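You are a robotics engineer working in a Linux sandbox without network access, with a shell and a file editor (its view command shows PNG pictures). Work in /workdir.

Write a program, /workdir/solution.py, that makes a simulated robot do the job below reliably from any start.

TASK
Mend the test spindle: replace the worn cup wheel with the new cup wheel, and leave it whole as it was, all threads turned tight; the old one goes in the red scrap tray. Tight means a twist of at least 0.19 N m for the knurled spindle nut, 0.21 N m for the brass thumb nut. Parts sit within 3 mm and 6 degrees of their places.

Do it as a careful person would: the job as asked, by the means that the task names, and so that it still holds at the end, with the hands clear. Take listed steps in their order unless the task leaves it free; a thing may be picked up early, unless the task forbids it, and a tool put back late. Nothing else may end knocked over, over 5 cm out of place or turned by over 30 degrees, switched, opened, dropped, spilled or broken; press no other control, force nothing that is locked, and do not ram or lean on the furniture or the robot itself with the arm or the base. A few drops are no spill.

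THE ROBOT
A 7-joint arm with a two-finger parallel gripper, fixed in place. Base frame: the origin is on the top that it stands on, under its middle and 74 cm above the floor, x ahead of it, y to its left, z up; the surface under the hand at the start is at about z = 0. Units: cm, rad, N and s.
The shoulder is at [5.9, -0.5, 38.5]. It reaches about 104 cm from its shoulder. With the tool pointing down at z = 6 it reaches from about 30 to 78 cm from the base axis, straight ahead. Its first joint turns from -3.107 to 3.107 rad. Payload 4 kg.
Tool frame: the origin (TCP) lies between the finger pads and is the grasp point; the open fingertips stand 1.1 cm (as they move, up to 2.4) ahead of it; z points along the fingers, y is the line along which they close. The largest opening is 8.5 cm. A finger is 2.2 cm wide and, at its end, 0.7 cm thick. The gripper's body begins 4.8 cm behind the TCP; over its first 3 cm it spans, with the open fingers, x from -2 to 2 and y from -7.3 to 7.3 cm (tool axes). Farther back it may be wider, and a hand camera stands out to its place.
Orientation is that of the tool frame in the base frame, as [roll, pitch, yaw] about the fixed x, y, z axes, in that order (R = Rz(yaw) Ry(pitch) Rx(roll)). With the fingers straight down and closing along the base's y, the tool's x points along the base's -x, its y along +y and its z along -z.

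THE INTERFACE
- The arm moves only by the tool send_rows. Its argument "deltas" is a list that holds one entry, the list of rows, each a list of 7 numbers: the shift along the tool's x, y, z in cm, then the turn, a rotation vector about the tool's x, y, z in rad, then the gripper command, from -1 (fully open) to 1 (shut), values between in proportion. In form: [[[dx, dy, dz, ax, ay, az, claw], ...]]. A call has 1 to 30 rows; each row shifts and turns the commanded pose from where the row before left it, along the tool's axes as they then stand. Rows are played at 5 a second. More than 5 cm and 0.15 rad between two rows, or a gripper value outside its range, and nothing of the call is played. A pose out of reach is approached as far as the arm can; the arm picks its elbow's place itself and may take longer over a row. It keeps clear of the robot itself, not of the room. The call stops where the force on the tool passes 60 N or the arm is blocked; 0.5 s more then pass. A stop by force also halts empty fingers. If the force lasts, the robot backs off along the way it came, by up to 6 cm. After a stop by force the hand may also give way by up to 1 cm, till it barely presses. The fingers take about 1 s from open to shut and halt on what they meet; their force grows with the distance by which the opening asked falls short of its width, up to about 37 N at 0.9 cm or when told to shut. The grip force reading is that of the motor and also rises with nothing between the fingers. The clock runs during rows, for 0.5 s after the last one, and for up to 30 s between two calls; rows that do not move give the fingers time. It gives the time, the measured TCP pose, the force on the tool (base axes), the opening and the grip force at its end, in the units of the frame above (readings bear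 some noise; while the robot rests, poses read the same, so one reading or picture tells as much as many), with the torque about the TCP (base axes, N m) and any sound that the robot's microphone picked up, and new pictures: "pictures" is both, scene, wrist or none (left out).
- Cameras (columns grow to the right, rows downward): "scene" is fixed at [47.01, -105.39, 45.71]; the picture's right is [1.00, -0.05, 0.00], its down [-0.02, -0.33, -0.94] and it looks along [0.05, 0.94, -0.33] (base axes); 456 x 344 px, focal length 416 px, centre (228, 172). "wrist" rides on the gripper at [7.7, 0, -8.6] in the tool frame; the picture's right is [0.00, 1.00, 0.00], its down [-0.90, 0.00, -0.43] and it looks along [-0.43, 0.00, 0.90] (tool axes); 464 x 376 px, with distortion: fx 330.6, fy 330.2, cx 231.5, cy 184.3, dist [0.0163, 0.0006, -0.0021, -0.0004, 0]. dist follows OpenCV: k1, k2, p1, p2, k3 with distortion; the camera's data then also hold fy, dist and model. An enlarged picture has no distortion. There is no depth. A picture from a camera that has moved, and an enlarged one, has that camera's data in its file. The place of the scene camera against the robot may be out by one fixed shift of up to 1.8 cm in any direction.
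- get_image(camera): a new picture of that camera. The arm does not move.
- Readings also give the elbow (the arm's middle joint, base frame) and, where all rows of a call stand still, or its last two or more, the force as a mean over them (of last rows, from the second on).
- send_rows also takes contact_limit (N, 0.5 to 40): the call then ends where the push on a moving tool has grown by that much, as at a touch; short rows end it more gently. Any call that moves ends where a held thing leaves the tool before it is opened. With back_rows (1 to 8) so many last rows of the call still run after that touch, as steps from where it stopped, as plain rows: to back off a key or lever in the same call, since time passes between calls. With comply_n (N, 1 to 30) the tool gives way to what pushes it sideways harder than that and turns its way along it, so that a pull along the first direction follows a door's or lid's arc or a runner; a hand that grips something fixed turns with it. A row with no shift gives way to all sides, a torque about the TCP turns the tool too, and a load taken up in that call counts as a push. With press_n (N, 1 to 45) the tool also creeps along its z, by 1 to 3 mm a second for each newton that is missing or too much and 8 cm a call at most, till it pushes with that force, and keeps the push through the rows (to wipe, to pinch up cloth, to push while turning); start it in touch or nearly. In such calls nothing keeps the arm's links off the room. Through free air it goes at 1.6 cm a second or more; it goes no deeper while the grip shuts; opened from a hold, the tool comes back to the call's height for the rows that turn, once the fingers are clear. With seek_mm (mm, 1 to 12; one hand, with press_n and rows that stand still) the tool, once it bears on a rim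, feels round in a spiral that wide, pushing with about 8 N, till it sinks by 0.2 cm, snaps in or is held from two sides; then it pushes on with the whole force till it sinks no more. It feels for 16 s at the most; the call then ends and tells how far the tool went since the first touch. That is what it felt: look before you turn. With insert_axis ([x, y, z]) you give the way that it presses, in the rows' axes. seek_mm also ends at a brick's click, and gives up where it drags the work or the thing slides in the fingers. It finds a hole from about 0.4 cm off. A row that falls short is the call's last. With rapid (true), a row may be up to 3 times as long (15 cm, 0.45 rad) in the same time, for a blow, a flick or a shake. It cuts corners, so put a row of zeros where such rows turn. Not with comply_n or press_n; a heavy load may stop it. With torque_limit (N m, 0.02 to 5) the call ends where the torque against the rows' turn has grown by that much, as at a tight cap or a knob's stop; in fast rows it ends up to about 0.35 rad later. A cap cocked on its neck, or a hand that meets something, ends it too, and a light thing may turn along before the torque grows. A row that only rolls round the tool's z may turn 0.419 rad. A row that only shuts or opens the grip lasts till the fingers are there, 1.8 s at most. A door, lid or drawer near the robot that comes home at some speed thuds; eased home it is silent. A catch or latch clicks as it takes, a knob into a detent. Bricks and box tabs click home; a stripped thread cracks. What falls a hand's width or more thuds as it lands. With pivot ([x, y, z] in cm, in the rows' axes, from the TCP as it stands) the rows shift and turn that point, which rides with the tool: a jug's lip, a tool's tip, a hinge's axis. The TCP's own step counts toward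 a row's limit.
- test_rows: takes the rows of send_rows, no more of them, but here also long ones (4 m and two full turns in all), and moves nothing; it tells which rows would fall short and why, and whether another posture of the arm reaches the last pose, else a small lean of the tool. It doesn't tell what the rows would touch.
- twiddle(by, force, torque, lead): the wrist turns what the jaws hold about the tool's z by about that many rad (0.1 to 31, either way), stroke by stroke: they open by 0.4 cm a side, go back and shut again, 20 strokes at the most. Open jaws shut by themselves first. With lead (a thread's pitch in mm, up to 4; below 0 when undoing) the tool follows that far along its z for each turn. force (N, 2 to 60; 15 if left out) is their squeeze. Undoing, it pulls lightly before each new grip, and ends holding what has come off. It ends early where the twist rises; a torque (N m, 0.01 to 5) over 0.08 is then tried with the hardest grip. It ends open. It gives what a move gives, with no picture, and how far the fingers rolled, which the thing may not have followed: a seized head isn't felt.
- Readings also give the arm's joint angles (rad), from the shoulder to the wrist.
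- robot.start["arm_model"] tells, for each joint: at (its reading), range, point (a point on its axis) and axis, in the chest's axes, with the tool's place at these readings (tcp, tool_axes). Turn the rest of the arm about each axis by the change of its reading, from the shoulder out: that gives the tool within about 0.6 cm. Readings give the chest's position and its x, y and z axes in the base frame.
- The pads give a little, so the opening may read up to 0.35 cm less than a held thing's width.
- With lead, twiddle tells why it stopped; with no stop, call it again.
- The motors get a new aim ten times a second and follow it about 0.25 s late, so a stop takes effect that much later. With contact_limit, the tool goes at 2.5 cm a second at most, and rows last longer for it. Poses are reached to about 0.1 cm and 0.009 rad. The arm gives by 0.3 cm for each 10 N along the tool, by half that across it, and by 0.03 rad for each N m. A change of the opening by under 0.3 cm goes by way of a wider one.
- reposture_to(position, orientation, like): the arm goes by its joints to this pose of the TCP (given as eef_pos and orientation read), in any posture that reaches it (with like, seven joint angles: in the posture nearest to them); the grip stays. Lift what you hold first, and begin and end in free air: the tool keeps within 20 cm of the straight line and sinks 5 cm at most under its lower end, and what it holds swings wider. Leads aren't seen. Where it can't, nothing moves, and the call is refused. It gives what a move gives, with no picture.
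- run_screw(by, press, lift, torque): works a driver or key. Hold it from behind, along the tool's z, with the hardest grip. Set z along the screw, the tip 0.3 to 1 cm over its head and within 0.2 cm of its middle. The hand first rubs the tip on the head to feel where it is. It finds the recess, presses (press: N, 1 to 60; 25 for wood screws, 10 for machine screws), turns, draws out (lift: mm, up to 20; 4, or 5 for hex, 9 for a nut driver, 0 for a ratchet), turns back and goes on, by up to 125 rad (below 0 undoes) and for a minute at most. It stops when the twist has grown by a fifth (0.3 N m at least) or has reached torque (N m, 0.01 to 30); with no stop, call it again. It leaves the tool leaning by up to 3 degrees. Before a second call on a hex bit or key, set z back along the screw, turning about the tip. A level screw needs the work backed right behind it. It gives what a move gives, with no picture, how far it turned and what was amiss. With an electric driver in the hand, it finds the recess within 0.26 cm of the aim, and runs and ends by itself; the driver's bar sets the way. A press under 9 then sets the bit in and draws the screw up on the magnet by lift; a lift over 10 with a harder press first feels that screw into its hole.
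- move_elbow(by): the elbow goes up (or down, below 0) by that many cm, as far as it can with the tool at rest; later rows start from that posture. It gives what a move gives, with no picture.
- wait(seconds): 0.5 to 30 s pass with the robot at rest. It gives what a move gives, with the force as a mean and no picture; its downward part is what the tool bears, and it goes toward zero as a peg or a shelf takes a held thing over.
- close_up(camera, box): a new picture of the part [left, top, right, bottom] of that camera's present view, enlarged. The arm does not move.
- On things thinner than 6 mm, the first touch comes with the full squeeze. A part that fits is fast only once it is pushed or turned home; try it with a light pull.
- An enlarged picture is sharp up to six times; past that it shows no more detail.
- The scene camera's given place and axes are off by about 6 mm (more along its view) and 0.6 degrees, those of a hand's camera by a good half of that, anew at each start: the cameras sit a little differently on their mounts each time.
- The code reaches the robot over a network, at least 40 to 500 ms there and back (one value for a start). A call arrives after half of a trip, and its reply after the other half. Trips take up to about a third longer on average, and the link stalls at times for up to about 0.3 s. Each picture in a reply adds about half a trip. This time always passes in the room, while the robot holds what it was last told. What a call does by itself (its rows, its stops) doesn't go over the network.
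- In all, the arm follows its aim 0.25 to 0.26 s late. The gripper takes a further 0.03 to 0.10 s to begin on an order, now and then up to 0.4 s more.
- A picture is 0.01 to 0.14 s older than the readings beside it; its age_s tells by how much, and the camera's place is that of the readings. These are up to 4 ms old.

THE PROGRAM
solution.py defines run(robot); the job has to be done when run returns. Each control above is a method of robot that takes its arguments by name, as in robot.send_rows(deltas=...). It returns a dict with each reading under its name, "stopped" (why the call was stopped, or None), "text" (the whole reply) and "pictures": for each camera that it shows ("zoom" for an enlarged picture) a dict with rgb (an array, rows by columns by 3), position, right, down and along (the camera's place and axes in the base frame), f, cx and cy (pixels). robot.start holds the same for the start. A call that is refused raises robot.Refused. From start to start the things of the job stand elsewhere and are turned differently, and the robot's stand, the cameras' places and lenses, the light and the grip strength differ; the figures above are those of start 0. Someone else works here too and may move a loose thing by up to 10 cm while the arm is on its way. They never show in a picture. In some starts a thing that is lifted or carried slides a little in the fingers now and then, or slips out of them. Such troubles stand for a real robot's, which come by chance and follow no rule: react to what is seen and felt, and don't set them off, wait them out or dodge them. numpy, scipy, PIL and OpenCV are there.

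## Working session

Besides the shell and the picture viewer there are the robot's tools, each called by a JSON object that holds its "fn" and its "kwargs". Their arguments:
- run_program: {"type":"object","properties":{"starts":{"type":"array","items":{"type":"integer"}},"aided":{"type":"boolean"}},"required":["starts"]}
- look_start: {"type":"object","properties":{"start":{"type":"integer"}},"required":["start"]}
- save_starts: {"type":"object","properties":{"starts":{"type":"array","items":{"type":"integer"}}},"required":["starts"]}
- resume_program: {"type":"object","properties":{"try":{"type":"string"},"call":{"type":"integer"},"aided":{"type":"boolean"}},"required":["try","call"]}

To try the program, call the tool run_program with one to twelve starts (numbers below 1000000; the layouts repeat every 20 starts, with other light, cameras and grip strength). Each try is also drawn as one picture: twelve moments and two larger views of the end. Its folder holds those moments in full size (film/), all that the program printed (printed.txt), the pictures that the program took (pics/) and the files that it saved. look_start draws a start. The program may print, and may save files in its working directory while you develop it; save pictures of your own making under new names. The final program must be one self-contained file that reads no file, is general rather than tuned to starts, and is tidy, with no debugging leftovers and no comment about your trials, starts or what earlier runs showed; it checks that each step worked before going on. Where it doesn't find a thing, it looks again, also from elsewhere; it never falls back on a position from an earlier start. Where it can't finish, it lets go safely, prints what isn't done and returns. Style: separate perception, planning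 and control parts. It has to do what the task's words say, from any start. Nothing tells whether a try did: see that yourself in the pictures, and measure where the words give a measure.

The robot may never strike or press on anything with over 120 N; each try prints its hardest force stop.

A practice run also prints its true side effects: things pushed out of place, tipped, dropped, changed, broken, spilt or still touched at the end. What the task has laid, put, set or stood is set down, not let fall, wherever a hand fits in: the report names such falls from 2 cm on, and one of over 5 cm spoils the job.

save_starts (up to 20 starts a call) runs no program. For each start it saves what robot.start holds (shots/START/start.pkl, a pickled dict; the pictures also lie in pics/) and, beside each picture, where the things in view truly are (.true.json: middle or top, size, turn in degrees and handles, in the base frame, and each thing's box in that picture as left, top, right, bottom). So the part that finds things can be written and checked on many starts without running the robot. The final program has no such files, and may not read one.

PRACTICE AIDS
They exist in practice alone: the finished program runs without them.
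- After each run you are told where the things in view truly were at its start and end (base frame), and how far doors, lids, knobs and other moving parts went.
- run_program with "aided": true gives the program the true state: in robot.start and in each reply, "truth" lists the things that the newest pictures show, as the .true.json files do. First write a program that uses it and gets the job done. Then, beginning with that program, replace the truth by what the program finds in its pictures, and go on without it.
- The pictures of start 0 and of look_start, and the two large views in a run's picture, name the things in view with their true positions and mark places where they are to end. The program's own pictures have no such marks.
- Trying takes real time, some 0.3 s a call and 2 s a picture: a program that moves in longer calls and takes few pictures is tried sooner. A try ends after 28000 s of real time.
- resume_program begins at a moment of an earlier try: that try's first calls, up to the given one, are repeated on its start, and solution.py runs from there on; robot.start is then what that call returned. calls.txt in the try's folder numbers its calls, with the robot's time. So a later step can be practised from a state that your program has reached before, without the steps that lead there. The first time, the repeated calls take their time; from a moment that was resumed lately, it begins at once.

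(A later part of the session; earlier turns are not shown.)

```bash
cd /workdir; ls runs/003_start1 runs/003_start1/pics; cat runs/003_start1/calls.txt | cut -c1-200; cat > dev/m.py <<'E'
import sys,numpy as np,cv2,os
from PIL import Image
# usage: m.py out cols scale files...
out,cols,sc=sys.argv[1],int(sys.argv[2]),float(sys.argv[3])
ims=[]
for f in sys.argv[4:]:
    im=np.array(Image.open(f).convert('RGB')); im=cv2.resize(im,None,fx=sc,fy=sc,interpolation=cv2.INTER_CUBIC if sc>1 else cv2.INTER_AREA)
    cv2.putText(im,os.path.basename(f)[:-4],(3,12),0,0.45,(255,255,0),1); ims.append(im)
H=max(i.shape[0] for i in ims);W=max(i.shape[1] for i in ims)
rows=(len(ims)+cols-1)//cols
M=np.zeros((rows*H,cols*W,3),np.uint8)
for k,i in enumerate(ims): M[k//cols*H:k//cols*H+i.shape[0],k%cols*W:k%cols*W+i.shape[1]]=i
Image.fromarray(M).save(out)
E
python3 dev/m.py dev/a.png 3 1 runs/003_start1/pics/*zoom.png $(ls runs/003_start1/pics/*wrist.png | tail -3)
```

```text
runs/003_start1:
calls.txt
film
film.png
pics
printed.txt
solution.py

runs/003_start1/pics:
000_scene.json
000_scene.png
000_wrist.json
000_wrist.png
001_zoom.json
001_zoom.png
002_zoom.json
002_zoom.png
003_zoom.json
003_zoom.png
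004_zoom.json
004_zoom.png
005_zoom.json
005_zoom.png
006_wrist.json
006_wrist.png
007_zoom.json
007_zoom.png
008_wrist.json
008_wrist.png
010_scene.json
010_scene.png
010_wrist.json
010_wrist.png
1 0.1 s close_up
2 0.5 s close_up
3 0.8 s close_up
4 1.1 s close_up
5 1.4 s close_up
6 3.4 s send_rows
7 3.8 s close_up
8 7.3 s send_rows
9 8.4 s send_rows
```

View /workdir/dev/a.png

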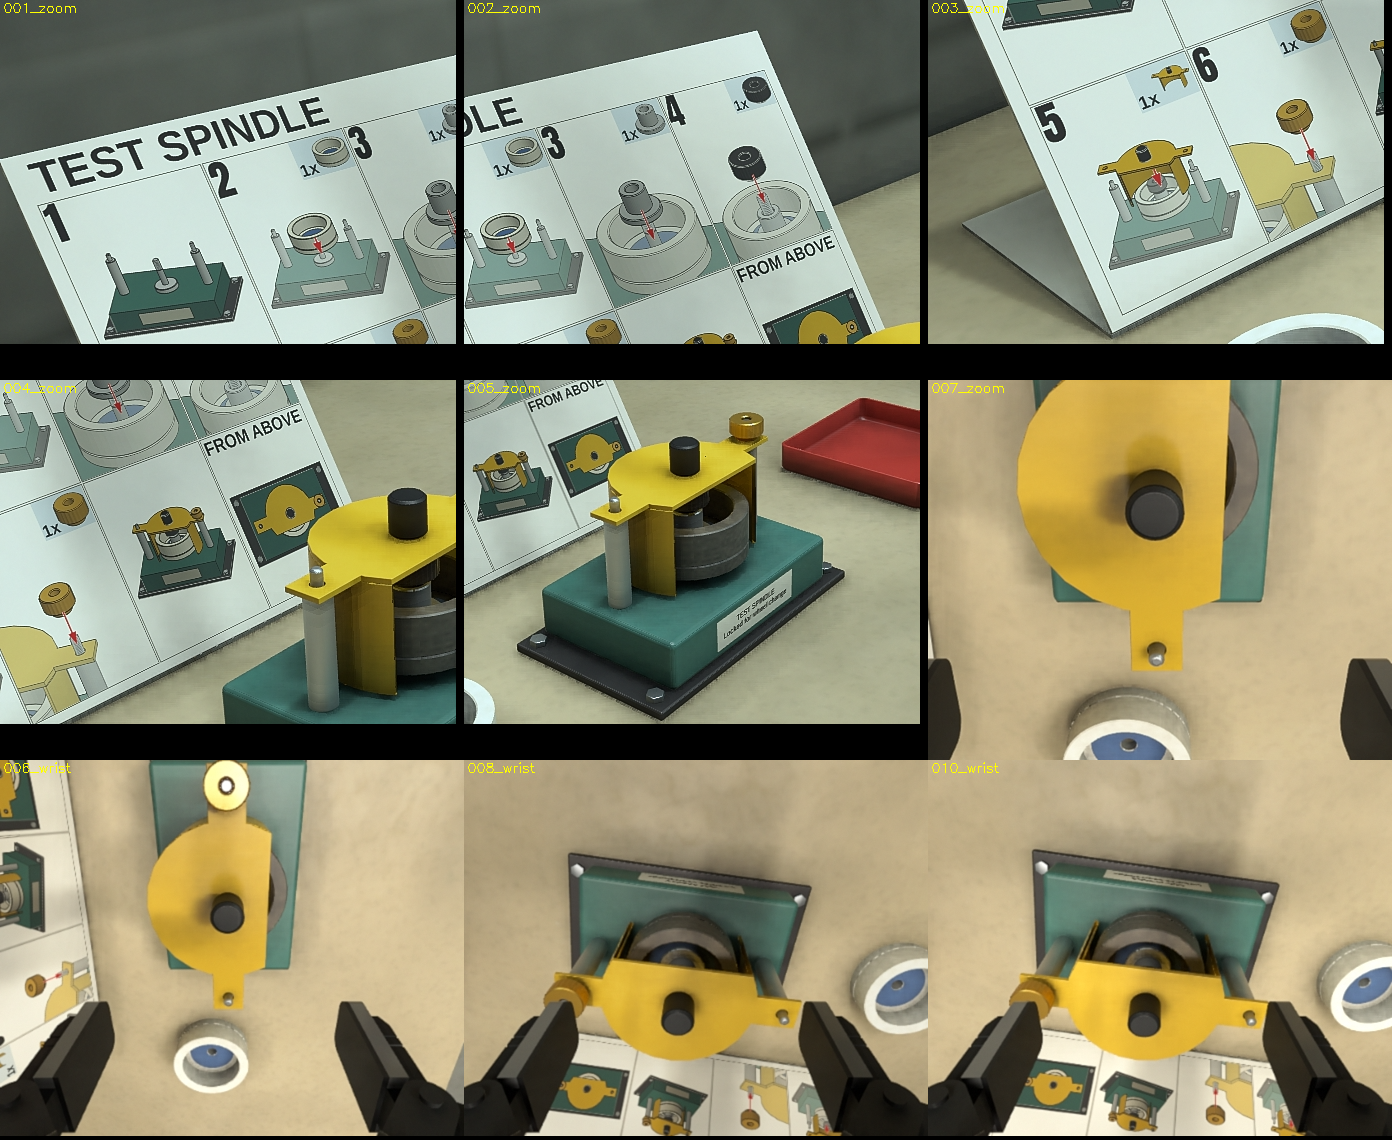

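```bash
cd /workdir; cat > dev/lib0.py <<'E'
import numpy as np, pickle
from scipy.spatial.transform import Rotation as Rot
from scipy.optimize import least_squares
def rv2R(v): return Rot.from_rotvec(v).as_matrix()
def R2rv(R): return Rot.from_matrix(R).as_rotvec()
def down(yaw, tilt=0.0):
    x=np.array([np.cos(yaw),np.sin(yaw),0]); z=np.array([0,0,-1.]); R=np.c_[x,np.cross(z,x),z]
    return R@rv2R([0,tilt,0])
def claw(gap): return float(np.clip(1-2*gap/8.5,-1,1))
class Arm:
    def __init__(s,robot):
        s.robot=robot; s.m=robot.start.get('arm_model'); s.T={}; s.take(robot.start,'start'); s.c=-1 if s.r['finger_gap']>8 else (1 if s.r['grip_force']>15 else claw(s.r['finger_gap']))
        s.chest=np.array(robot.start['chest position'])
    def take(s,r,tag=''):
        s.r=r; s.p=np.array(r['eef_pos']); s.R=Rot.from_euler('xyz',r['orientation']).as_matrix(); s.q=np.array(r['joint angles'])
        for t in r.get('truth') or []: s.T[t['name']]=t
        known=('clock','eef_pos','orientation','force','moment','finger_gap','grip_force','joint angles','elbow','chest','joints allow')
        ex=[l for l in r['text'].split('\n') if not l.startswith(tuple(k+':' for k in known)) and not l.startswith(('chest','joints allow'))]
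        print(tag,r['clock'],r['eef_pos'],r['orientation'],'F',r['force'],'M',r['moment'],'gap',r['finger_gap'],r['grip_force'],r['stopped'],ex)
        return r
    def fk(s,q):
        m=s.m; p=np.array(m['tcp']); R=np.array(m['tool_axes']).T
        for i in range(6,-1,-1):
            A=rv2R(np.array(m['axis'][i])*(q[i]-m['at'][i])); c=np.array(m['point'][i]); p=c+A@(p-c); R=A@R
        return p+s.chest,R
    def ik(s,p,R):
        az=np.arctan2(p[1],p[0]-6); h=np.arctan2(R[1,0],R[0,0])
        best=None
        for sg in (1,-1):
            q0=np.array([az,0.6,0,1.5,0,1.0,sg*((h-az+np.pi)%(2*np.pi)-np.pi)])
            def f(q):
                a,B=s.fk(q); return np.r_[a-p,30*R2rv(B.T@R),q[2]]
            c=np.sum(f(q0)[3:]**2)
            if best is None or c<best[0]: best=(c,q0)
        return least_squares(f,best[1]).x
    def repo(s,p,R):
        q=s.ik(np.array(p),R); print('like',q.round(2))
        r=s.take(s.robot.reposture_to(position=[float(v) for v in p],orientation=Rot.from_matrix(R).as_euler('xyz').tolist(),like=q.tolist()),'repo'); print(' q',s.q); return r
    def go(s,p=None,R=None,gap=None,step=4,hold=0,**k):
        p=s.p if p is None else np.array(p,float); R=s.R if R is None else R
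        if gap is not None: s.c=claw(gap)
        rv=R2rv(s.R.T@R); n=int(max(np.linalg.norm(p-s.p)/step,np.linalg.norm(rv)/0.14))+1
        n=min(n,30-hold)
        rows=[];Rc=s.R
        for i in range(n):
            rows.append([*map(float,Rc.T@(p-s.p)/n),*map(float,rv/n),s.c]); Rc=Rc@rv2R(rv/n)
        rows+=[[0]*6+[s.c]]*hold
        return s.take(s.robot.send_rows(deltas=[rows],**k),'go%s'%p.round(2).tolist())
    def rows(s,rows,**k): return s.take(s.robot.send_rows(deltas=[[list(map(float,r))+[s.c] for r in rows]],**k),'rows')
    def grip(s,gap,n=3,**k):
        s.c=claw(gap); return s.rows([[0]*6]*n,**k)
    def tr(s,*names):
        for n in names:
            for k,t in s.T.items():
                if n in k: print('   TRUE',k,t.get('centre'),t.get('yaw'),t.get('tilt'),t.get('foot_top_z'))
E
cat > dev/e.py <<'E'
def run(robot):
    a=Arm(robot)
    b=np.array(a.T['brass thumb nut']['centre']); h=0.0
    a.repo(b+[0,0,20],down(h))
    a.grip(8.5,pictures='wrist')
    a.go(b+[0,0,6],down(h),gap=4.5)
    for i in range(3): a.grip(4.5)
    for i in range(3): a.go(b+[0,0,6],down(h))
    a.rows([[0.05,0,0,0,0,0]]);a.rows([[0.05,0,0,0,0,0]]);a.rows([[-0.05,0,0,0,0,0]]);a.rows([[-0.05,0,0,0,0,0]],pictures='wrist')
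    a.go([b[0],b[1],15.7],down(h),contact_limit=5,pictures='wrist')
    a.go([b[0],b[1],15.7],down(h),hold=4)
    a.grip(0,5,pictures='wrist')
    for i in range(8):
        r=a.take(robot.twiddle(by=-6.28,force=30,torque=0.6,lead=-1.25),'tw')
        print({k:v for k,v in r.items() if k not in('text','truth','pictures')})
        r2=robot.get_image(camera='wrist')
        for t in r2['truth']: a.T[t['name']]=t
        a.tr('brass')
        if 'off' in r['text']: break
E
cat dev/lib0.py dev/e.py > solution.py
```

```text
(no output)
```

{"fn": "run_program", "kwargs": {"starts": [1], "aided": true}}

```text
start 1: the program ran to its end; ended at 267 s after 30 calls; force stops 0; side effects: ts thumb is still touched; picture: runs/004_start1/film.png
truly, at the start (base frame, cm): new cup wheel middle [73.6, -25.6, 2.0], turned 79.0 degrees; wheel flange middle [48.0, -23.1, 8.5], turned 180.0 degrees; wheel hood middle [48.0, -24.6, 10.5], turned 180.0 degrees; knurled spindle nut middle [48.0, -23.1, 10.9], turned 180.0 degrees; brass thumb nut middle [39.8, -23.1, 13.9], turned 180.0 degrees; worn cup wheel middle [48.0, -23.1, 8.0], turned 180.0 degrees; scrap top [12.0, -24.6, 0.4], turned 180.0 degrees
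truly, at the end (base frame, cm): new cup wheel middle [73.6, -25.6, 2.0], turned 79.0 degrees; wheel flange middle [48.0, -23.1, 8.5], turned 180.0 degrees; wheel hood middle [48.0, -24.5, 10.4], turned 180.0 degrees; knurled spindle nut middle [48.0, -23.1, 10.9], turned 180.0 degrees; brass thumb nut middle [39.8, -23.1, 15.2], turned -2.0 degrees; worn cup wheel middle [48.0, -23.1, 8.0], turned 180.0 degrees; scrap top [12.0, -24.6, 0.4], turned 180.0 degrees; spindle leaflet middle [53.5, -49.3, 13.3], turned 176.0 degrees; welded test plate middle [22.0, -2.1, 0.7], turned -176.0 degrees; red scrap tray middle [12.0, -24.6, 1.5], turned 180.0 degrees
 position': [-0.01, -0.0, 38.48], 'chest axes': [[1.0, 0.0, 0.0], [0.0, 1.0, 0.0], [0.0, 0.0, 1.0]], 'fingers rolled': -6.283, 'strokes': 3}
   TRUE brass thumb nut [39.8, -23.1, 14.4] 179.0 0 [13.5, 15.3]
tw 209.0 [39.87, -23.1, 16.55] [-3.14, 0.004, 3.129] F [0.5, 0.5, 0.8] M [-0.01, 0.02, -0.02] gap 4.2 0.1 None ['mean force: [-0.01, -0.05, 0.13]', 'fingers rolled: -6.283', 'strokes: 3']
{'stopped': None, 'clock': 209.0, 'eef_pos': [39.87, -23.1, 16.55], 'orientation': [-3.14, 0.004, 3.129], 'force': [0.5, 0.5, 0.8], 'mean force': [-0.01, -0.05, 0.13], 'moment': [-0.01, 0.02, -0.02], 'finger_gap': 4.2, 'grip_force': 0.1, 'joint angles': [-1.199, 0.815, -0.925, 1.939, 0.881, 0.853, 2.918], 'elbow': [16.31, -28.55, 67.73], 'chest position': [-0.01, -0.0, 38.48], 'chest axes': [[1.0, 0.0, 0.0], [0.0, 1.0, 0.0], [0.0, 0.0, 1.0]], 'fingers rolled': -6.283, 'strokes': 3}
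   TRUE brass thumb nut [39.8, -23.1, 14.5] 178.0 0 [13.6, 15.4]
tw 247.0 [39.74, -23.12, 16.71] [3.138, 0.004, 3.126] F [-0.3, -0.1, 0.2] M [-0.03, -0.01, 0.04] gap 4.2 0.1 None ['mean force: [0.09, -0.05, 0.07]', 'fingers rolled: -6.283', 'strokes: 3']
{'stopped': None, 'clock': 247.0, 'eef_pos': [39.74, -23.12, 16.71], 'orientation': [3.138, 0.004, 3.126], 'force': [-0.3, -0.1, 0.2], 'mean force': [0.09, -0.05, 0.07], 'moment': [-0.03, -0.01, 0.04], 'finger_gap': 4.2, 'grip_force': 0.1, 'joint angles': [-1.206, 0.815, -0.932, 1.937, 0.873, 0.859, 2.925], 'elbow': [16.17, -28.52, 67.67], 'chest position': [-0.01, -0.0, 38.48], 'chest axes': [[1.0, 0.0, 0.0], [0.0, 1.0, 0.0], [0.0, 0.0, 1.0]], 'fingers rolled': -6.283, 'strokes': 3}
   TRUE brass thumb nut [39.8, -23.1, 14.7] 178.0 0 [13.8, 15.6]
tw 266.6 [39.82, -23.15, 17.18] [3.133, 0.004, 3.122] F [0.0, 0.1, -0.5] M [0.02, 0.04, 0.04] gap 2.81 36.2 it has come off its thread and is still held ['fingers rolled: -3.142', 'strokes: 2', 'stopped: it has come off its thread and is still held']
{'stopped': 'it has come off its thread and is still held', 'clock': 266.6, 'eef_pos': [39.82, -23.15, 17.18], 'orientation': [3.133, 0.004, 3.122], 'force': [0.0, 0.1, -0.5], 'moment': [0.02, 0.04, 0.04], 'finger_gap': 2.81, 'grip_force': 36.2, 'joint angles': [-1.237, 0.838, -0.991, 1.927, 0.899, 0.904, 2.901], 'elbow': [15.25, -29.35, 67.24], 'chest position': [-0.01, -0.0, 38.48], 'chest axes': [[1.0, 0.0, 0.0], [0.0, 1.0, 0.0], [0.0, 0.0, 1.0]], 'fingers rolled': -3.142, 'strokes': 2}
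   TRUE brass thumb nut [39.8, -23.1, 15.2] -2.0 1 [14.2, 16.1]
```

```bash
cd /workdir; grep -v '^{' $(ls -d runs/* | tail -1)/printed.txt
```

```text
start 0.0 [45.5, -11.72, 42.58] [3.141, 0.0, 3.141] F [-0.7, -0.2, 0.2] M [0.02, 0.04, 0.02] gap 8.53 0.0 None []
like [-0.6   0.31  0.    1.72 -0.    1.12  0.6 ]
repo 9.9 [39.81, -23.14, 33.86] [3.14, 0.003, 0.003] F [-0.1, -0.4, -0.3] M [0.01, 0.03, 0.01] gap 8.53 0.1 None []
 q [-0.59   0.307  0.016  1.716 -0.002  1.119  0.607]
rows 11.3 [39.81, -23.14, 33.87] [3.14, 0.003, 0.003] F [-0.5, 0.8, -0.3] M [-0.01, 0.0, 0.03] gap 8.53 0.1 None ['mean force: [-0.07, -0.13, 0.03]']
go[39.8, -23.1, 19.9] 12.9 [39.87, -22.98, 19.82] [-3.141, -0.003, -0.006] F [-0.4, 0.6, 0.9] M [0.01, 0.0, 0.0] gap 4.53 0.1 None []
rows 14.2 [39.84, -23.0, 19.87] [3.14, -0.005, -0.006] F [0.8, -0.1, 0.3] M [-0.01, 0.02, -0.02] gap 4.53 0.1 None ['mean force: [-0.2, 0.09, -0.03]']
rows 15.6 [39.84, -23.0, 19.86] [3.14, -0.005, -0.006] F [0.1, 0.4, 0.3] M [-0.02, 0.03, -0.02] gap 4.53 0.1 None ['mean force: [-0.05, -0.18, -0.05]']
rows 16.9 [39.84, -23.0, 19.86] [3.14, -0.005, -0.006] F [-0.5, 0.2, 0.5] M [-0.01, -0.04, 0.02] gap 4.53 0.1 None ['mean force: [-0.14, -0.06, -0.05]']
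go[39.8, -23.1, 19.9] 17.8 [39.93, -23.1, 19.99] [-3.135, 0.0, 0.002] F [0.4, -0.5, -0.4] M [0.0, 0.0, 0.02] gap 4.53 0.0 None []
go[39.8, -23.1, 19.9] 18.7 [39.73, -23.09, 19.85] [3.136, 0.001, 0.002] F [0.5, 0.1, -0.2] M [-0.02, 0.01, 0.01] gap 4.53 0.0 None []
go[39.8, -23.1, 19.9] 19.7 [39.82, -23.15, 19.98] [-3.136, 0.0, 0.004] F [0.0, -0.2, 0.1] M [0.0, 0.0, 0.01] gap 4.53 0.1 None []
rows 20.6 [39.81, -23.16, 19.96] [-3.136, 0.0, 0.004] F [-0.7, -0.2, -0.2] M [0.02, 0.01, -0.03] gap 4.53 0.0 None []
rows 21.6 [39.81, -23.16, 19.97] [-3.136, 0.0, 0.004] F [0.3, -1.9, -0.1] M [0.02, -0.01, 0.01] gap 4.53 0.0 None []
rows 22.5 [39.81, -23.16, 19.96] [-3.136, 0.0, 0.004] F [0.0, 0.6, -0.4] M [-0.01, 0.0, -0.03] gap 4.53 0.1 None []
rows 23.4 [39.81, -23.16, 19.96] [-3.136, 0.0, 0.004] F [-0.2, -1.1, -1.0] M [0.0, -0.01, 0.0] gap 4.53 0.0 None []
go[39.8, -23.1, 15.7] 25.9 [39.62, -23.09, 15.53] [-3.142, 0.003, -0.003] F [0.1, 0.1, -0.1] M [0.04, 0.02, -0.02] gap 4.53 0.0 None []
go[39.8, -23.1, 15.7] 27.8 [39.81, -23.11, 15.77] [-3.142, 0.002, -0.003] F [0.4, 1.0, 1.0] M [-0.02, -0.02, 0.0] gap 4.53 0.1 None ['mean force: [0.06, -0.14, -0.16]']
rows 30.1 [39.79, -23.09, 15.77] [3.136, -0.004, -0.003] F [0.8, 1.2, 1.2] M [0.06, 0.01, 0.01] gap 2.81 36.2 None ['mean force: [-0.32, 0.4, 1.09]']
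tw 58.1 [39.68, -23.18, 15.92] [3.14, 0.007, 3.138] F [-0.7, 0.0, 0.0] M [-0.02, 0.01, 0.01] gap 4.2 0.1 None ['mean force: [-0.06, -0.22, -0.16]', 'fingers rolled: -6.283', 'strokes: 3']
   TRUE brass thumb nut [39.8, -23.1, 14.0] 180.0 0 [13.1, 14.9]
tw 95.7 [39.77, -23.13, 16.09] [3.135, 0.002, 3.136] F [0.1, -0.1, -0.2] M [0.01, -0.02, 0.0] gap 4.2 0.1 None ['mean force: [0.13, -0.01, 0.22]', 'fingers rolled: -6.283', 'strokes: 3']
   TRUE brass thumb nut [39.8, -23.1, 14.2] 180.0 0 [13.3, 15.1]
tw 133.4 [39.68, -23.04, 16.22] [3.14, -0.002, 3.131] F [-0.3, 0.6, 0.1] M [0.0, 0.04, -0.01] gap 4.2 0.1 None ['mean force: [-0.1, -0.06, 0.11]', 'fingers rolled: -6.283', 'strokes: 3']
   TRUE brass thumb nut [39.8, -23.1, 14.3] 179.0 0 [13.4, 15.2]
tw 171.3 [39.75, -23.09, 16.36] [-3.135, -0.002, 3.128] F [0.7, 0.4, -0.2] M [0.02, 0.0, -0.02] gap 4.2 0.1 None ['mean force: [0.12, -0.12, 0.14]', 'fingers rolled: -6.283', 'strokes: 3']
   TRUE brass thumb nut [39.8, -23.1, 14.4] 179.0 0 [13.5, 15.3]
tw 209.0 [39.87, -23.1, 16.55] [-3.14, 0.004, 3.129] F [0.5, 0.5, 0.8] M [-0.01, 0.02, -0.02] gap 4.2 0.1 None ['mean force: [-0.01, -0.05, 0.13]', 'fingers rolled: -6.283', 'strokes: 3']
   TRUE brass thumb nut [39.8, -23.1, 14.5] 178.0 0 [13.6, 15.4]
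tw 247.0 [39.74, -23.12, 16.71] [3.138, 0.004, 3.126] F [-0.3, -0.1, 0.2] M [-0.03, -0.01, 0.04] gap 4.2 0.1 None ['mean force: [0.09, -0.05, 0.07]', 'fingers rolled: -6.283', 'strokes: 3']
   TRUE brass thumb nut [39.8, -23.1, 14.7] 178.0 0 [13.8, 15.6]
tw 266.6 [39.82, -23.15, 17.18] [3.133, 0.004, 3.122] F [0.0, 0.1, -0.5] M [0.02, 0.04, 0.04] gap 2.81 36.2 it has come off its thread and is still held ['fingers rolled: -3.142', 'strokes: 2', 'stopped: it has come off its thread and is still held']
   TRUE brass thumb nut [39.8, -23.1, 15.2] -2.0 1 [14.2, 16.1]
```

```bash
cd /workdir; cat > dev/e.py <<'E'
def run(robot):
    a=Arm(robot)
    b=np.array([40,-10,25.]); h=0.0
    a.repo(b,down(h))
    def rep(tag):
        print('R',tag,(a.p-b).round(2),(1000*R2rv(a.R@down(h).T)).round(0),a.q)
    rep('repo')
    for d in (0.03,0.06,0.1,0.2):
        for i in range(6):
            a.rows([[d,0,0,0,0,0]]); rep(d)
        a.go(b,down(h)); rep('back')
    for i in range(5):
        a.go(b+[0,0,3],down(h)); rep('up')
        a.go(b,down(h),step=1,hold=3); rep('dn')
    for i in range(5):
        a.rows([[0,0,-1,0,0,0]]*3+[[0,0,1,0,0,0]]*3+[[0]*6]*3); rep('updown')
    for i in range(6):
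        a.rows([[0,0,0.1,0,0,0]]*5+[[0]*6]*2); rep('z0.5')
    for i in range(6):
        a.rows([[0,0,0.1,0,0,0]]*5+[[0]*6]*2,contact_limit=5); rep('z0.5cl')
E
cat dev/lib0.py dev/e.py > solution.py
```

```text
(no output)
```

{"fn": "run_program", "kwargs": {"starts": [1], "aided": true}}

```text
start 1: the program ran to its end; ended at 89 s after 56 calls; force stops 0; side effects: none; picture: runs/005_start1/film.png
truly, at the start (base frame, cm): new cup wheel middle [73.6, -25.6, 2.0], turned 79.0 degrees; wheel flange middle [48.0, -23.1, 8.5], turned 180.0 degrees; wheel hood middle [48.0, -24.6, 10.5], turned 180.0 degrees; knurled spindle nut middle [48.0, -23.1, 10.9], turned 180.0 degrees; brass thumb nut middle [39.8, -23.1, 13.9], turned 180.0 degrees; worn cup wheel middle [48.0, -23.1, 8.0], turned 180.0 degrees; scrap top [12.0, -24.6, 0.4], turned 180.0 degrees
truly, at the end (base frame, cm): new cup wheel middle [73.6, -25.6, 2.0], turned 79.0 degrees; wheel flange middle [48.0, -23.1, 8.5], turned 180.0 degrees; wheel hood middle [48.0, -24.6, 10.5], turned 180.0 degrees; knurled spindle nut middle [48.0, -23.1, 10.9], turned 180.0 degrees; brass thumb nut middle [39.8, -23.1, 13.9], turned 180.0 degrees; worn cup wheel middle [48.0, -23.1, 8.0], turned 180.0 degrees; scrap top [12.0, -24.6, 0.4], turned 180.0 degrees; welded test plate middle [22.0, -2.1, 0.7], turned -176.0 degrees; red scrap tray middle [12.0, -24.6, 1.5], turned 180.0 degrees; spindle leaflet middle [53.5, -49.3, 13.3], turned 176.0 degrees
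 -1.17] [ 1. -2.  0.] [-0.284  0.346  0.005  2.059 -0.005  0.737  0.295]
rows 69.9 [40.03, -9.98, 23.37] [-3.141, -0.002, 0.0] F [0.5, -0.3, 0.9] M [0.01, 0.01, 0.01] gap 8.53 0.1 None ['mean force: [-0.11, -0.03, 0.13]']
R z0.5 [ 0.03  0.02 -1.63] [ 1. -2.  0.] [-0.284  0.356  0.005  2.065 -0.005  0.719  0.295]
rows 72.0 [40.02, -9.99, 22.92] [-3.141, -0.002, 0.0] F [0.2, 0.4, 0.7] M [-0.01, -0.02, 0.01] gap 8.53 0.0 None ['mean force: [-0.17, -0.05, -0.22]']
R z0.5 [ 0.02  0.01 -2.08] [ 1. -2.  0.] [-0.286  0.365  0.005  2.07  -0.005  0.705  0.295]
rows 74.2 [39.94, -9.94, 22.38] [-3.141, -0.002, 0.0] F [-0.4, 0.9, -1.3] M [0.01, 0.01, 0.0] gap 8.53 0.1 None ['mean force: [0.44, 0.28, -0.26]']
R z0.5 [-0.06  0.06 -2.62] [ 1. -2.  0.] [-0.286  0.375  0.005  2.08  -0.005  0.686  0.297]
rows 76.3 [39.98, -9.99, 21.86] [-3.141, -0.002, 0.0] F [-0.7, 0.9, -0.2] M [0.0, 0.0, 0.01] gap 8.53 0.0 None ['mean force: [0.27, -0.1, -0.11]']
R z0.5 [-0.02  0.01 -3.14] [ 1. -2.  0.] [-0.286  0.386  0.005  2.086 -0.005  0.668  0.297]
rows 78.4 [39.99, -9.97, 21.42] [-3.141, -0.002, 0.0] F [0.5, -0.1, 0.1] M [0.01, -0.04, -0.02] gap 8.53 0.1 None ['mean force: [-0.23, -0.13, -0.23]']
R z0.5cl [-0.01  0.03 -3.58] [ 1. -2.  0.] [-0.286  0.396  0.005  2.091 -0.005  0.653  0.297]
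rows 80.5 [39.98, -9.95, 20.93] [-3.141, -0.002, 0.0] F [-0.1, -0.6, -0.2] M [-0.01, 0.01, -0.01] gap 8.53 0.0 None ['mean force: [-0.19, -0.01, 0.27]']
R z0.5cl [-0.02  0.05 -4.07] [ 1. -2.  0.] [-0.286  0.407  0.005  2.098 -0.005  0.637  0.297]
rows 82.7 [39.99, -9.89, 20.4] [-3.141, -0.002, 0.0] F [-0.2, 0.4, -0.1] M [0.01, -0.01, 0.01] gap 8.53 0.2 None ['mean force: [-0.3, 0.28, -0.19]']
R z0.5cl [-0.01  0.11 -4.6 ] [ 1. -2.  0.] [-0.284  0.419  0.005  2.103 -0.007  0.618  0.295]
rows 84.8 [40.05, -10.02, 19.99] [-3.141, -0.002, 0.0] F [-0.3, 0.6, -0.6] M [0.0, 0.01, 0.02] gap 8.53 0.1 None ['mean force: [0.21, 0.16, -0.21]']
R z0.5cl [ 0.05 -0.02 -5.01] [ 1. -2.  0.] [-0.286  0.429  0.005  2.107 -0.007  0.606  0.298]
rows 86.9 [40.03, -9.95, 19.39] [-3.141, -0.002, 0.0] F [-0.2, 1.0, -0.8] M [0.0, 0.01, 0.01] gap 8.53 0.0 None ['mean force: [-0.08, -0.2, 0.06]']
R z0.5cl [ 0.03  0.05 -5.61] [ 1. -2.  0.] [-0.284  0.442  0.005  2.114 -0.007  0.585  0.297]
rows 89.0 [40.04, -9.93, 18.88] [-3.141, -0.002, 0.0] F [0.4, -1.0, -0.4] M [0.01, 0.0, -0.01] gap 8.53 0.1 None ['mean force: [0.24, 0.07, -0.15]']
R z0.5cl [ 0.04  0.07 -6.12] [ 1. -2.  0.] [-0.284  0.454  0.005  2.119 -0.007  0.569  0.295]
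```

```bash
cd /workdir; grep '^R' $(ls -d runs/* | tail -1)/printed.txt
```

```text
R repo [0.05 0.   0.04] [ 0. -0. -4.] [-2.900e-01  3.250e-01 -2.000e-03  2.037e+00  0.000e+00  7.800e-01
R 0.03 [ 0.04 -0.01  0.04] [ 0.  2. -4.] [-0.29   0.325  0.     2.037  0.     0.78   0.286]
R 0.03 [ 0.04 -0.01  0.04] [ 0.  2. -4.] [-0.29   0.325  0.     2.037  0.     0.78   0.286]
R 0.03 [ 0.06 -0.03 -0.04] [ 0.  2. -4.] [-0.29   0.326  0.     2.039  0.     0.777  0.286]
R 0.03 [ 0.19 -0.01 -0.07] [ 0.  2. -4.] [-0.29   0.33   0.     2.035  0.     0.778  0.284]
R 0.03 [ 0.19 -0.01 -0.07] [ 0.  2. -4.] [-0.29   0.33   0.     2.035  0.     0.778  0.286]
R 0.03 [ 0.29  0.04 -0.06] [ 0.  2. -4.] [-2.880e-01  3.300e-01 -2.000e-03  2.033e+00  0.000e+00  7.780e-01
R back [-0.06  0.07  0.05] [0. 0. 5.] [-2.91e-01  3.23e-01 -3.00e-03  2.04e+00  2.00e-03  7.78e-01  2.93e-01]
R 0.06 [ 0.01 -0.01  0.08] [0. 2. 5.] [-2.930e-01  3.250e-01 -3.000e-03  2.039e+00  2.000e-03  7.800e-01
R 0.06 [ 0.01 -0.01  0.07] [0. 2. 5.] [-2.930e-01  3.250e-01 -3.000e-03  2.039e+00  2.000e-03  7.800e-01
R 0.06 [ 0.07 -0.11  0.07] [0. 2. 5.] [-2.950e-01  3.250e-01 -2.000e-03  2.035e+00  0.000e+00  7.820e-01
R 0.06 [ 0.15 -0.04  0.06] [0. 2. 5.] [-2.910e-01  3.260e-01 -3.000e-03  2.033e+00  2.000e-03  7.820e-01
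R 0.06 [ 0.21 -0.05  0.03] [0. 2. 5.] [-2.910e-01  3.280e-01 -3.000e-03  2.032e+00  2.000e-03  7.840e-01
R 0.06 [ 0.21 -0.06  0.06] [0. 2. 5.] [-2.910e-01  3.280e-01 -3.000e-03  2.032e+00  2.000e-03  7.840e-01
R back [ 0.05 -0.01  0.02] [ 1. -0. -4.] [-0.29   0.325  0.     2.039  0.     0.778  0.286]
R 0.1 [0.16 0.04 0.03] [ 1. -0. -4.] [-0.288  0.326  0.     2.037  0.     0.78   0.283]
R 0.1 [0.27 0.03 0.02] [ 1. -0. -4.] [-0.288  0.33   0.     2.032  0.     0.782  0.283]
R 0.1 [0.27 0.03 0.02] [ 1. -0. -4.] [-0.288  0.33   0.     2.032  0.     0.78   0.283]
R 0.1 [0.36 0.09 0.  ] [ 1. -0. -4.] [-2.84e-01  3.30e-01 -2.00e-03  2.03e+00  0.00e+00  7.82e-01  2.79e-01]
R 0.1 [0.45 0.01 0.  ] [ 1. -0. -4.] [-0.288  0.332  0.     2.028  0.     0.782  0.283]
R 0.1 [ 0.62  0.01 -0.01] [ 1. -0. -4.] [-0.286  0.335  0.     2.023  0.     0.784  0.281]
R back [-0.04 -0.04  0.06] [-0. -0.  3.] [-2.93e-01  3.23e-01 -2.00e-03  2.04e+00  0.00e+00  7.78e-01  2.95e-01]
R 0.2 [0.23 0.05 0.04] [-1. -0.  5.] [-2.900e-01  3.280e-01 -3.000e-03  2.033e+00  2.000e-03  7.820e-01
R 0.2 [0.37 0.   0.02] [-1. -0.  5.] [-2.90e-01  3.30e-01 -3.00e-03  2.03e+00  2.00e-03  7.84e-01  2.90e-01]
R 0.2 [ 0.58 -0.04  0.04] [-1. -0.  5.] [-2.880e-01  3.350e-01 -2.000e-03  2.023e+00  2.000e-03  7.850e-01
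R 0.2 [0.82 0.03 0.02] [-1.  2.  5.] [-2.840e-01  3.390e-01 -3.000e-03  2.016e+00  2.000e-03  7.870e-01
R 0.2 [0.93 0.02 0.  ] [-1.  2.  5.] [-2.840e-01  3.420e-01 -3.000e-03  2.012e+00  2.000e-03  7.890e-01
R 0.2 [1.21 0.06 0.02] [-1.  2.  5.] [-2.810e-01  3.470e-01 -3.000e-03  2.004e+00  2.000e-03  7.920e-01
R back [-0.07 -0.04 -0.01] [-0. -9. -2.] [-2.950e-01  3.180e-01 -2.000e-03  2.051e+00 -2.000e-03  7.640e-01
R up [ 0.11 -0.03  3.07] [-1.  4.  0.] [-0.29   0.274  0.     1.986  0.002  0.885  0.288]
R dn [ 0.03  0.11 -0.08] [-1.  6.  0.] [-2.860e-01  3.280e-01  0.000e+00  2.039e+00  2.000e-03  7.800e-01
R up [ 0.   -0.07  3.04] [-2. -8. -0.] [-0.293  0.265  0.     2.    -0.002  0.867  0.293]
R dn [-0.07  0.    0.  ] [ 7. -2.  0.] [-2.980e-01  3.230e-01 -2.000e-03  2.042e+00 -9.000e-03  7.770e-01
R up [0.06 0.11 3.04] [-8.  0.  0.] [-0.279  0.269  0.002  1.993  0.007  0.878  0.278]
R dn [-0.08  0.05  0.  ] [ 2.  7. -0.] [-2.880e-01  3.260e-01  2.000e-03  2.037e+00  0.000e+00  7.850e-01
R up [-0.07 -0.35  3.02] [-2. -9. -0.] [-0.298  0.265  0.003  1.998 -0.003  0.867  0.304]
R dn [ 0.04  0.16 -0.06] [ 7.  2. -0.] [-0.291  0.326  0.     2.039 -0.009  0.78   0.297]
R up [0.   0.09 3.09] [-6.  2.  0.] [-0.279  0.269  0.005  1.993  0.005  0.88   0.281]
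R dn [-0.11  0.01 -0.1 ] [ 1. -2.  0.] [-0.29   0.323  0.003  2.047 -0.003  0.77   0.295]
R updown [-0.04 -0.01 -0.04] [ 1. -2.  0.] [-0.288  0.323  0.003  2.044 -0.003  0.773  0.295]
R updown [-0.13 -0.08 -0.09] [ 1. -2.  0.] [-0.291  0.323  0.005  2.046 -0.003  0.771  0.298]
R updown [-0.06 -0.01 -0.14] [ 1. -2.  0.] [-0.288  0.325  0.005  2.046 -0.003  0.77   0.297]
R updown [-0.03  0.08 -0.15] [ 1. -2.  0.] [-0.286  0.325  0.005  2.046 -0.003  0.77   0.293]
R updown [-0.1   0.01 -0.03] [ 1. -2.  0.] [-0.286  0.321  0.005  2.046 -0.005  0.773  0.295]
R z0.5 [ 0.02 -0.02 -0.6 ] [ 1. -2.  0.] [-0.286  0.335  0.005  2.051 -0.005  0.754  0.297]
R z0.5 [-0.01  0.07 -1.17] [ 1. -2.  0.] [-0.284  0.346  0.005  2.059 -0.005  0.737  0.295]
R z0.5 [ 0.03  0.02 -1.63] [ 1. -2.  0.] [-0.284  0.356  0.005  2.065 -0.005  0.719  0.295]
R z0.5 [ 0.02  0.01 -2.08] [ 1. -2.  0.] [-0.286  0.365  0.005  2.07  -0.005  0.705  0.295]
R z0.5 [-0.06  0.06 -2.62] [ 1. -2.  0.] [-0.286  0.375  0.005  2.08  -0.005  0.686  0.297]
R z0.5 [-0.02  0.01 -3.14] [ 1. -2.  0.] [-0.286  0.386  0.005  2.086 -0.005  0.668  0.297]
R z0.5cl [-0.01  0.03 -3.58] [ 1. -2.  0.] [-0.286  0.396  0.005  2.091 -0.005  0.653  0.297]
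R z0.5cl [-0.02  0.05 -4.07] [ 1. -2.  0.] [-0.286  0.407  0.005  2.098 -0.005  0.637  0.297]
R z0.5cl [-0.01  0.11 -4.6 ] [ 1. -2.  0.] [-0.284  0.419  0.005  2.103 -0.007  0.618  0.295]
R z0.5cl [ 0.05 -0.02 -5.01] [ 1. -2.  0.] [-0.286  0.429  0.005  2.107 -0.007  0.606  0.298]
R z0.5cl [ 0.03  0.05 -5.61] [ 1. -2.  0.] [-0.284  0.442  0.005  2.114 -0.007  0.585  0.297]
R z0.5cl [ 0.04  0.07 -6.12] [ 1. -2.  0.] [-0.284  0.454  0.005  2.119 -0.007  0.569  0.295]
```

```bash
cd /workdir; cat > dev/e.py <<'E'
def run(robot):
    a=Arm(robot)
    b=np.array([39.8,-23.1,19.]); h=0.0
    a.repo(b+[0,0,8],down(h))
    a.rows([[0,0,2,0,0,0]]*4+[[0]*6]*3)
    out=[]
    for d in ([0.04,0,0],[0,0.04,0],[-0.04,0,0],[0,-0.04,0]):
        for i in range(7):
            a.rows([d+[0,0,0]]+[[0]*6]*2)
            z=robot.close_up(camera='wrist',box=[172,130,292,228])
            out.append((a.p,a.R,a.q,z['pictures']['zoom']))
    print(z.keys())
    pickle.dump(out,open('o.pkl','wb'))
    print(' '*3000)
E
cat dev/lib0.py dev/e.py > solution.py
```

```text
(no output)
```

{"fn": "run_program", "kwargs": {"starts": [1], "aided": true}}

```text
start 1: the program ran to its end; ended at 59 s after 58 calls; force stops 0; side effects: none; picture: runs/006_start1/film.png
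truly, at the start (base frame, cm): new cup wheel middle [73.6, -25.6, 2.0], turned 79.0 degrees; wheel flange middle [48.0, -23.1, 8.5], turned 180.0 degrees; wheel hood middle [48.0, -24.6, 10.5], turned 180.0 degrees; knurled spindle nut middle [48.0, -23.1, 10.9], turned 180.0 degrees; brass thumb nut middle [39.8, -23.1, 13.9], turned 180.0 degrees; worn cup wheel middle [48.0, -23.1, 8.0], turned 180.0 degrees; scrap top [12.0, -24.6, 0.4], turned 180.0 degrees
truly, at the end (base frame, cm): new cup wheel middle [73.6, -25.6, 2.0], turned 79.0 degrees; wheel flange middle [48.0, -23.1, 8.5], turned 180.0 degrees; wheel hood middle [48.0, -24.6, 10.5], turned 180.0 degrees; knurled spindle nut middle [48.0, -23.1, 10.9], turned 180.0 degrees; brass thumb nut middle [39.8, -23.1, 13.9], turned 180.0 degrees; worn cup wheel middle [48.0, -23.1, 8.0], turned 180.0 degrees; scrap top [12.0, -24.6, 0.4], turned 180.0 degrees; spindle leaflet middle [53.5, -49.3, 13.3], turned 176.0 degrees; welded test plate middle [22.0, -2.1, 0.7], turned -176.0 degrees; red scrap tray middle [12.0, -24.6, 1.5], turned 180.0 degrees
```

```bash
cd /workdir; python3 - <<'E'
import pickle,glob,numpy as np,cv2
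np.set_printoptions(suppress=True,linewidth=200)
o=pickle.load(open(sorted(glob.glob('runs/*/o.pkl'))[-1],'rb'))
g0=cv2.cvtColor(o[0][3]['rgb'],cv2.COLOR_RGB2GRAY).astype(np.float32)
P=np.array([39.8,-23.1,14.8])
def pr(z):
    d=P-z['position']; return np.array([d@z['right'],d@z['down']])/(d@z['along'])*z['f']+[z['cx'],z['cy']],d@z['along']/z['f']
u0,k=pr(o[0][3]); print(u0,k)
m=np.zeros(g0.shape,np.uint8); cv2.circle(m,(int(u0[0]),int(u0[1])),110,255,-1)
for p,R,q,z in o:
    g=cv2.cvtColor(z['rgb'],cv2.COLOR_RGB2GRAY).astype(np.float32)
    W=np.eye(2,3,dtype=np.float32); W[:,2]=pr(z)[0]-u0
    _,W=cv2.findTransformECC(g0,g,W,cv2.MOTION_TRANSLATION,(3,100,1e-6),m,5)
    print((p-o[0][0]).round(2),(z['position']-o[0][3]['position']).round(2),'pred',((pr(z)[0]-u0)*k).round(3),'seen',(W[:,2]*k).round(3))
cv2.imwrite('dev/a.png',o[0][3]['rgb'][...,::-1])
E
```

```text
[235.30322531 332.09380692] 0.011587428258659785
[0. 0. 0.] [0. 0. 0.] pred [0. 0.] seen [ 0. -0.]
[ 0.   -0.01  0.  ] [0. 0. 0.] pred [-0.001  0.002] seen [-0.004  0.   ]
[ 0.16 -0.01  0.  ] [ 0.15 -0.03  0.  ] pred [-0.034  0.122] seen [-0.021  0.117]
[ 0.16 -0.01  0.01] [ 0.16 -0.03  0.01] pred [-0.035  0.127] seen [-0.023  0.116]
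[ 0.29 -0.02  0.01] [ 0.27 -0.07  0.  ] pred [-0.069  0.227] seen [-0.04   0.234]
[ 0.29 -0.02  0.02] [ 0.27 -0.08  0.01] pred [-0.08   0.224] seen [-0.043  0.235]
[ 0.29 -0.02  0.02] [ 0.27 -0.08  0.01] pred [-0.08   0.224] seen [-0.043  0.235]
[ 0.29 -0.03  0.13] [ 0.28 -0.08  0.1 ] pred [-0.08   0.191] seen [-0.051  0.186]
[ 0.26 -0.17  0.1 ] [ 0.26 -0.2   0.09] pred [-0.196  0.169] seen [-0.177  0.171]
[ 0.26 -0.16  0.  ] [ 0.26 -0.21 -0.02] pred [-0.214  0.232] seen [-0.173  0.221]
[ 0.31 -0.27 -0.01] [ 0.32 -0.28  0.  ] pred [-0.277  0.266] seen [-0.248  0.272]
[ 0.32 -0.26  0.  ] [ 0.32 -0.28  0.01] pred [-0.278  0.263] seen [-0.25   0.273]
[ 0.23 -0.34  0.03] [ 0.24 -0.35 -0.02] pred [-0.35   0.217] seen [-0.309  0.205]
[ 0.25 -0.31  0.12] [ 0.25 -0.34  0.08] pred [-0.341  0.167] seen [-0.315  0.158]
[ 0.24 -0.34 -0.03] [ 0.24 -0.35 -0.02] pred [-0.353  0.213] seen [-0.308  0.206]
[ 0.18 -0.23  0.01] [ 0.19 -0.26 -0.01] pred [-0.264  0.167] seen [-0.241  0.155]
[ 0.11 -0.29  0.09] [ 0.1  -0.34  0.07] pred [-0.342  0.045] seen [-0.3   0.04]
[ 0.11 -0.29  0.09] [ 0.1  -0.34  0.07] pred [-0.342  0.045] seen [-0.299  0.04 ]
[ 0.11 -0.29  0.09] [ 0.1  -0.34  0.07] pred [-0.342  0.045] seen [-0.298  0.041]
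[ 0.03 -0.36  0.1 ] [ 0.03 -0.39  0.08] pred [-0.391 -0.018] seen [-0.358 -0.025]
[ 0.03 -0.36  0.1 ] [ 0.03 -0.39  0.08] pred [-0.391 -0.02 ] seen [-0.355 -0.025]
[-0.04 -0.28  0.1 ] [-0.04 -0.29  0.1 ] pred [-0.293 -0.087] seen [-0.281 -0.074]
[-0.04 -0.28  0.1 ] [-0.04 -0.29  0.1 ] pred [-0.293 -0.088] seen [-0.279 -0.074]
[ 0.05 -0.21  0.08] [ 0.02 -0.23  0.07] pred [-0.234 -0.022] seen [-0.219 -0.007]
[-0.03 -0.14  0.08] [-0.03 -0.17  0.06] pred [-0.165 -0.061] seen [-0.146 -0.057]
[-0.04 -0.14  0.08] [-0.03 -0.16  0.06] pred [-0.155 -0.062] seen [-0.144 -0.058]
[-0.11 -0.05  0.1 ] [-0.09 -0.09  0.07] pred [-0.096 -0.11 ] seen [-0.067 -0.11 ]
[-0.01  0.01  0.06] [-0.03 -0.01  0.05] pred [-0.012 -0.054] seen [-0.009 -0.042]
```

```bash
cd /workdir; python3 - <<'E'
import pickle,glob,numpy as np,cv2
from scipy.spatial.transform import Rotation as Rot
np.set_printoptions(suppress=True,linewidth=200)
o=pickle.load(open(sorted(glob.glob('runs/*/o.pkl'))[-1],'rb'))
C=lambda z:np.c_[z['right'],z['down'],z['along']]
for p,R,q,z in o[::2]:
    print(p,(1000*Rot.from_matrix(R@o[0][1].T).as_rotvec()).round(1),(1000*Rot.from_matrix(C(z)@C(o[0][3]).T).as_rotvec()).round(1),(R.T@(z['position']-p)).round(3),(1000*Rot.from_matrix(R.T@C(z)).as_euler('xyz')).round(1),z['f'],z['cx'],z['cy'])
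E
```

```text
[ 39.8  -23.05  18.95] [0. 0. 0.] [ 0. -0. -0.] [ 7.666 -0.006 -8.621] [-444.7    0.3 1572.1] 1278.9 230.1 210.3
[ 39.96 -23.06  18.95] [0. 0. 0.] [-0.3  0.4 -0.1] [ 7.656  0.014 -8.621] [-445.1    0.6 1572.2] 1278.9 230.1 210.3
[ 40.09 -23.07  18.96] [0. 0. 0.] [-0.   0.2 -0.2] [ 7.646  0.044 -8.611] [-444.9    0.3 1572.3] 1278.9 230.1 210.3
[ 40.09 -23.07  18.97] [0. 0. 0.] [-0.1  0.1 -0.2] [ 7.645  0.054 -8.611] [-444.8    0.4 1572.3] 1278.9 230.1 210.3
[ 40.06 -23.22  19.05] [0. 0. 0.] [ 0.2  0.3 -0.2] [ 7.666  0.024 -8.611] [-445.     0.1 1572.3] 1278.9 230.1 210.3
[ 40.11 -23.32  18.94] [0. 0. 0.] [ 0.   0.4 -0.2] [ 7.676  0.004 -8.631] [-445.1    0.3 1572.3] 1278.9 230.1 210.3
[ 40.03 -23.39  18.98] [0. 0. 0.] [-0.2 -0.1 -0.2] [ 7.676  0.004 -8.571] [-444.6    0.5 1572.3] 1278.9 230.1 210.3
[ 40.04 -23.39  18.92] [0. 0. 0.] [-0.1  0.1  0.3] [ 7.666  0.004 -8.631] [-444.8    0.4 1571.8] 1278.9 230.1 210.3
[ 39.91 -23.34  19.04] [0. 0. 0.] [-0.2  0.2  0.2] [ 7.656  0.044 -8.601] [-444.9    0.5 1571.9] 1278.9 230.1 210.3
[ 39.91 -23.34  19.04] [0. 0. 0.] [-0.2  0.2  0.2] [ 7.656  0.044 -8.601] [-444.9    0.5 1571.9] 1278.9 230.1 210.3
[ 39.83 -23.41  19.05] [0. 0. 0.] [-0.3  0.2 -0.2] [ 7.666  0.024 -8.601] [-444.9    0.6 1572.3] 1278.9 230.1 210.3
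[ 39.76 -23.33  19.05] [0. 0. 0.] [-0.1  0.1  0.2] [ 7.666  0.004 -8.621] [-444.8    0.4 1571.9] 1278.9 230.1 210.3
[ 39.77 -23.19  19.03] [0. 0. 0.] [ 0.3  0.2 -0.1] [ 7.666  0.024 -8.601] [-444.9    0.  1572.2] 1278.9 230.1 210.3
[ 39.69 -23.1   19.05] [0. 0. 0.] [-0.5 -0.2 -0. ] [ 7.686  0.034 -8.591] [-444.5    0.8 1572.2] 1278.9 230.1 210.3
```

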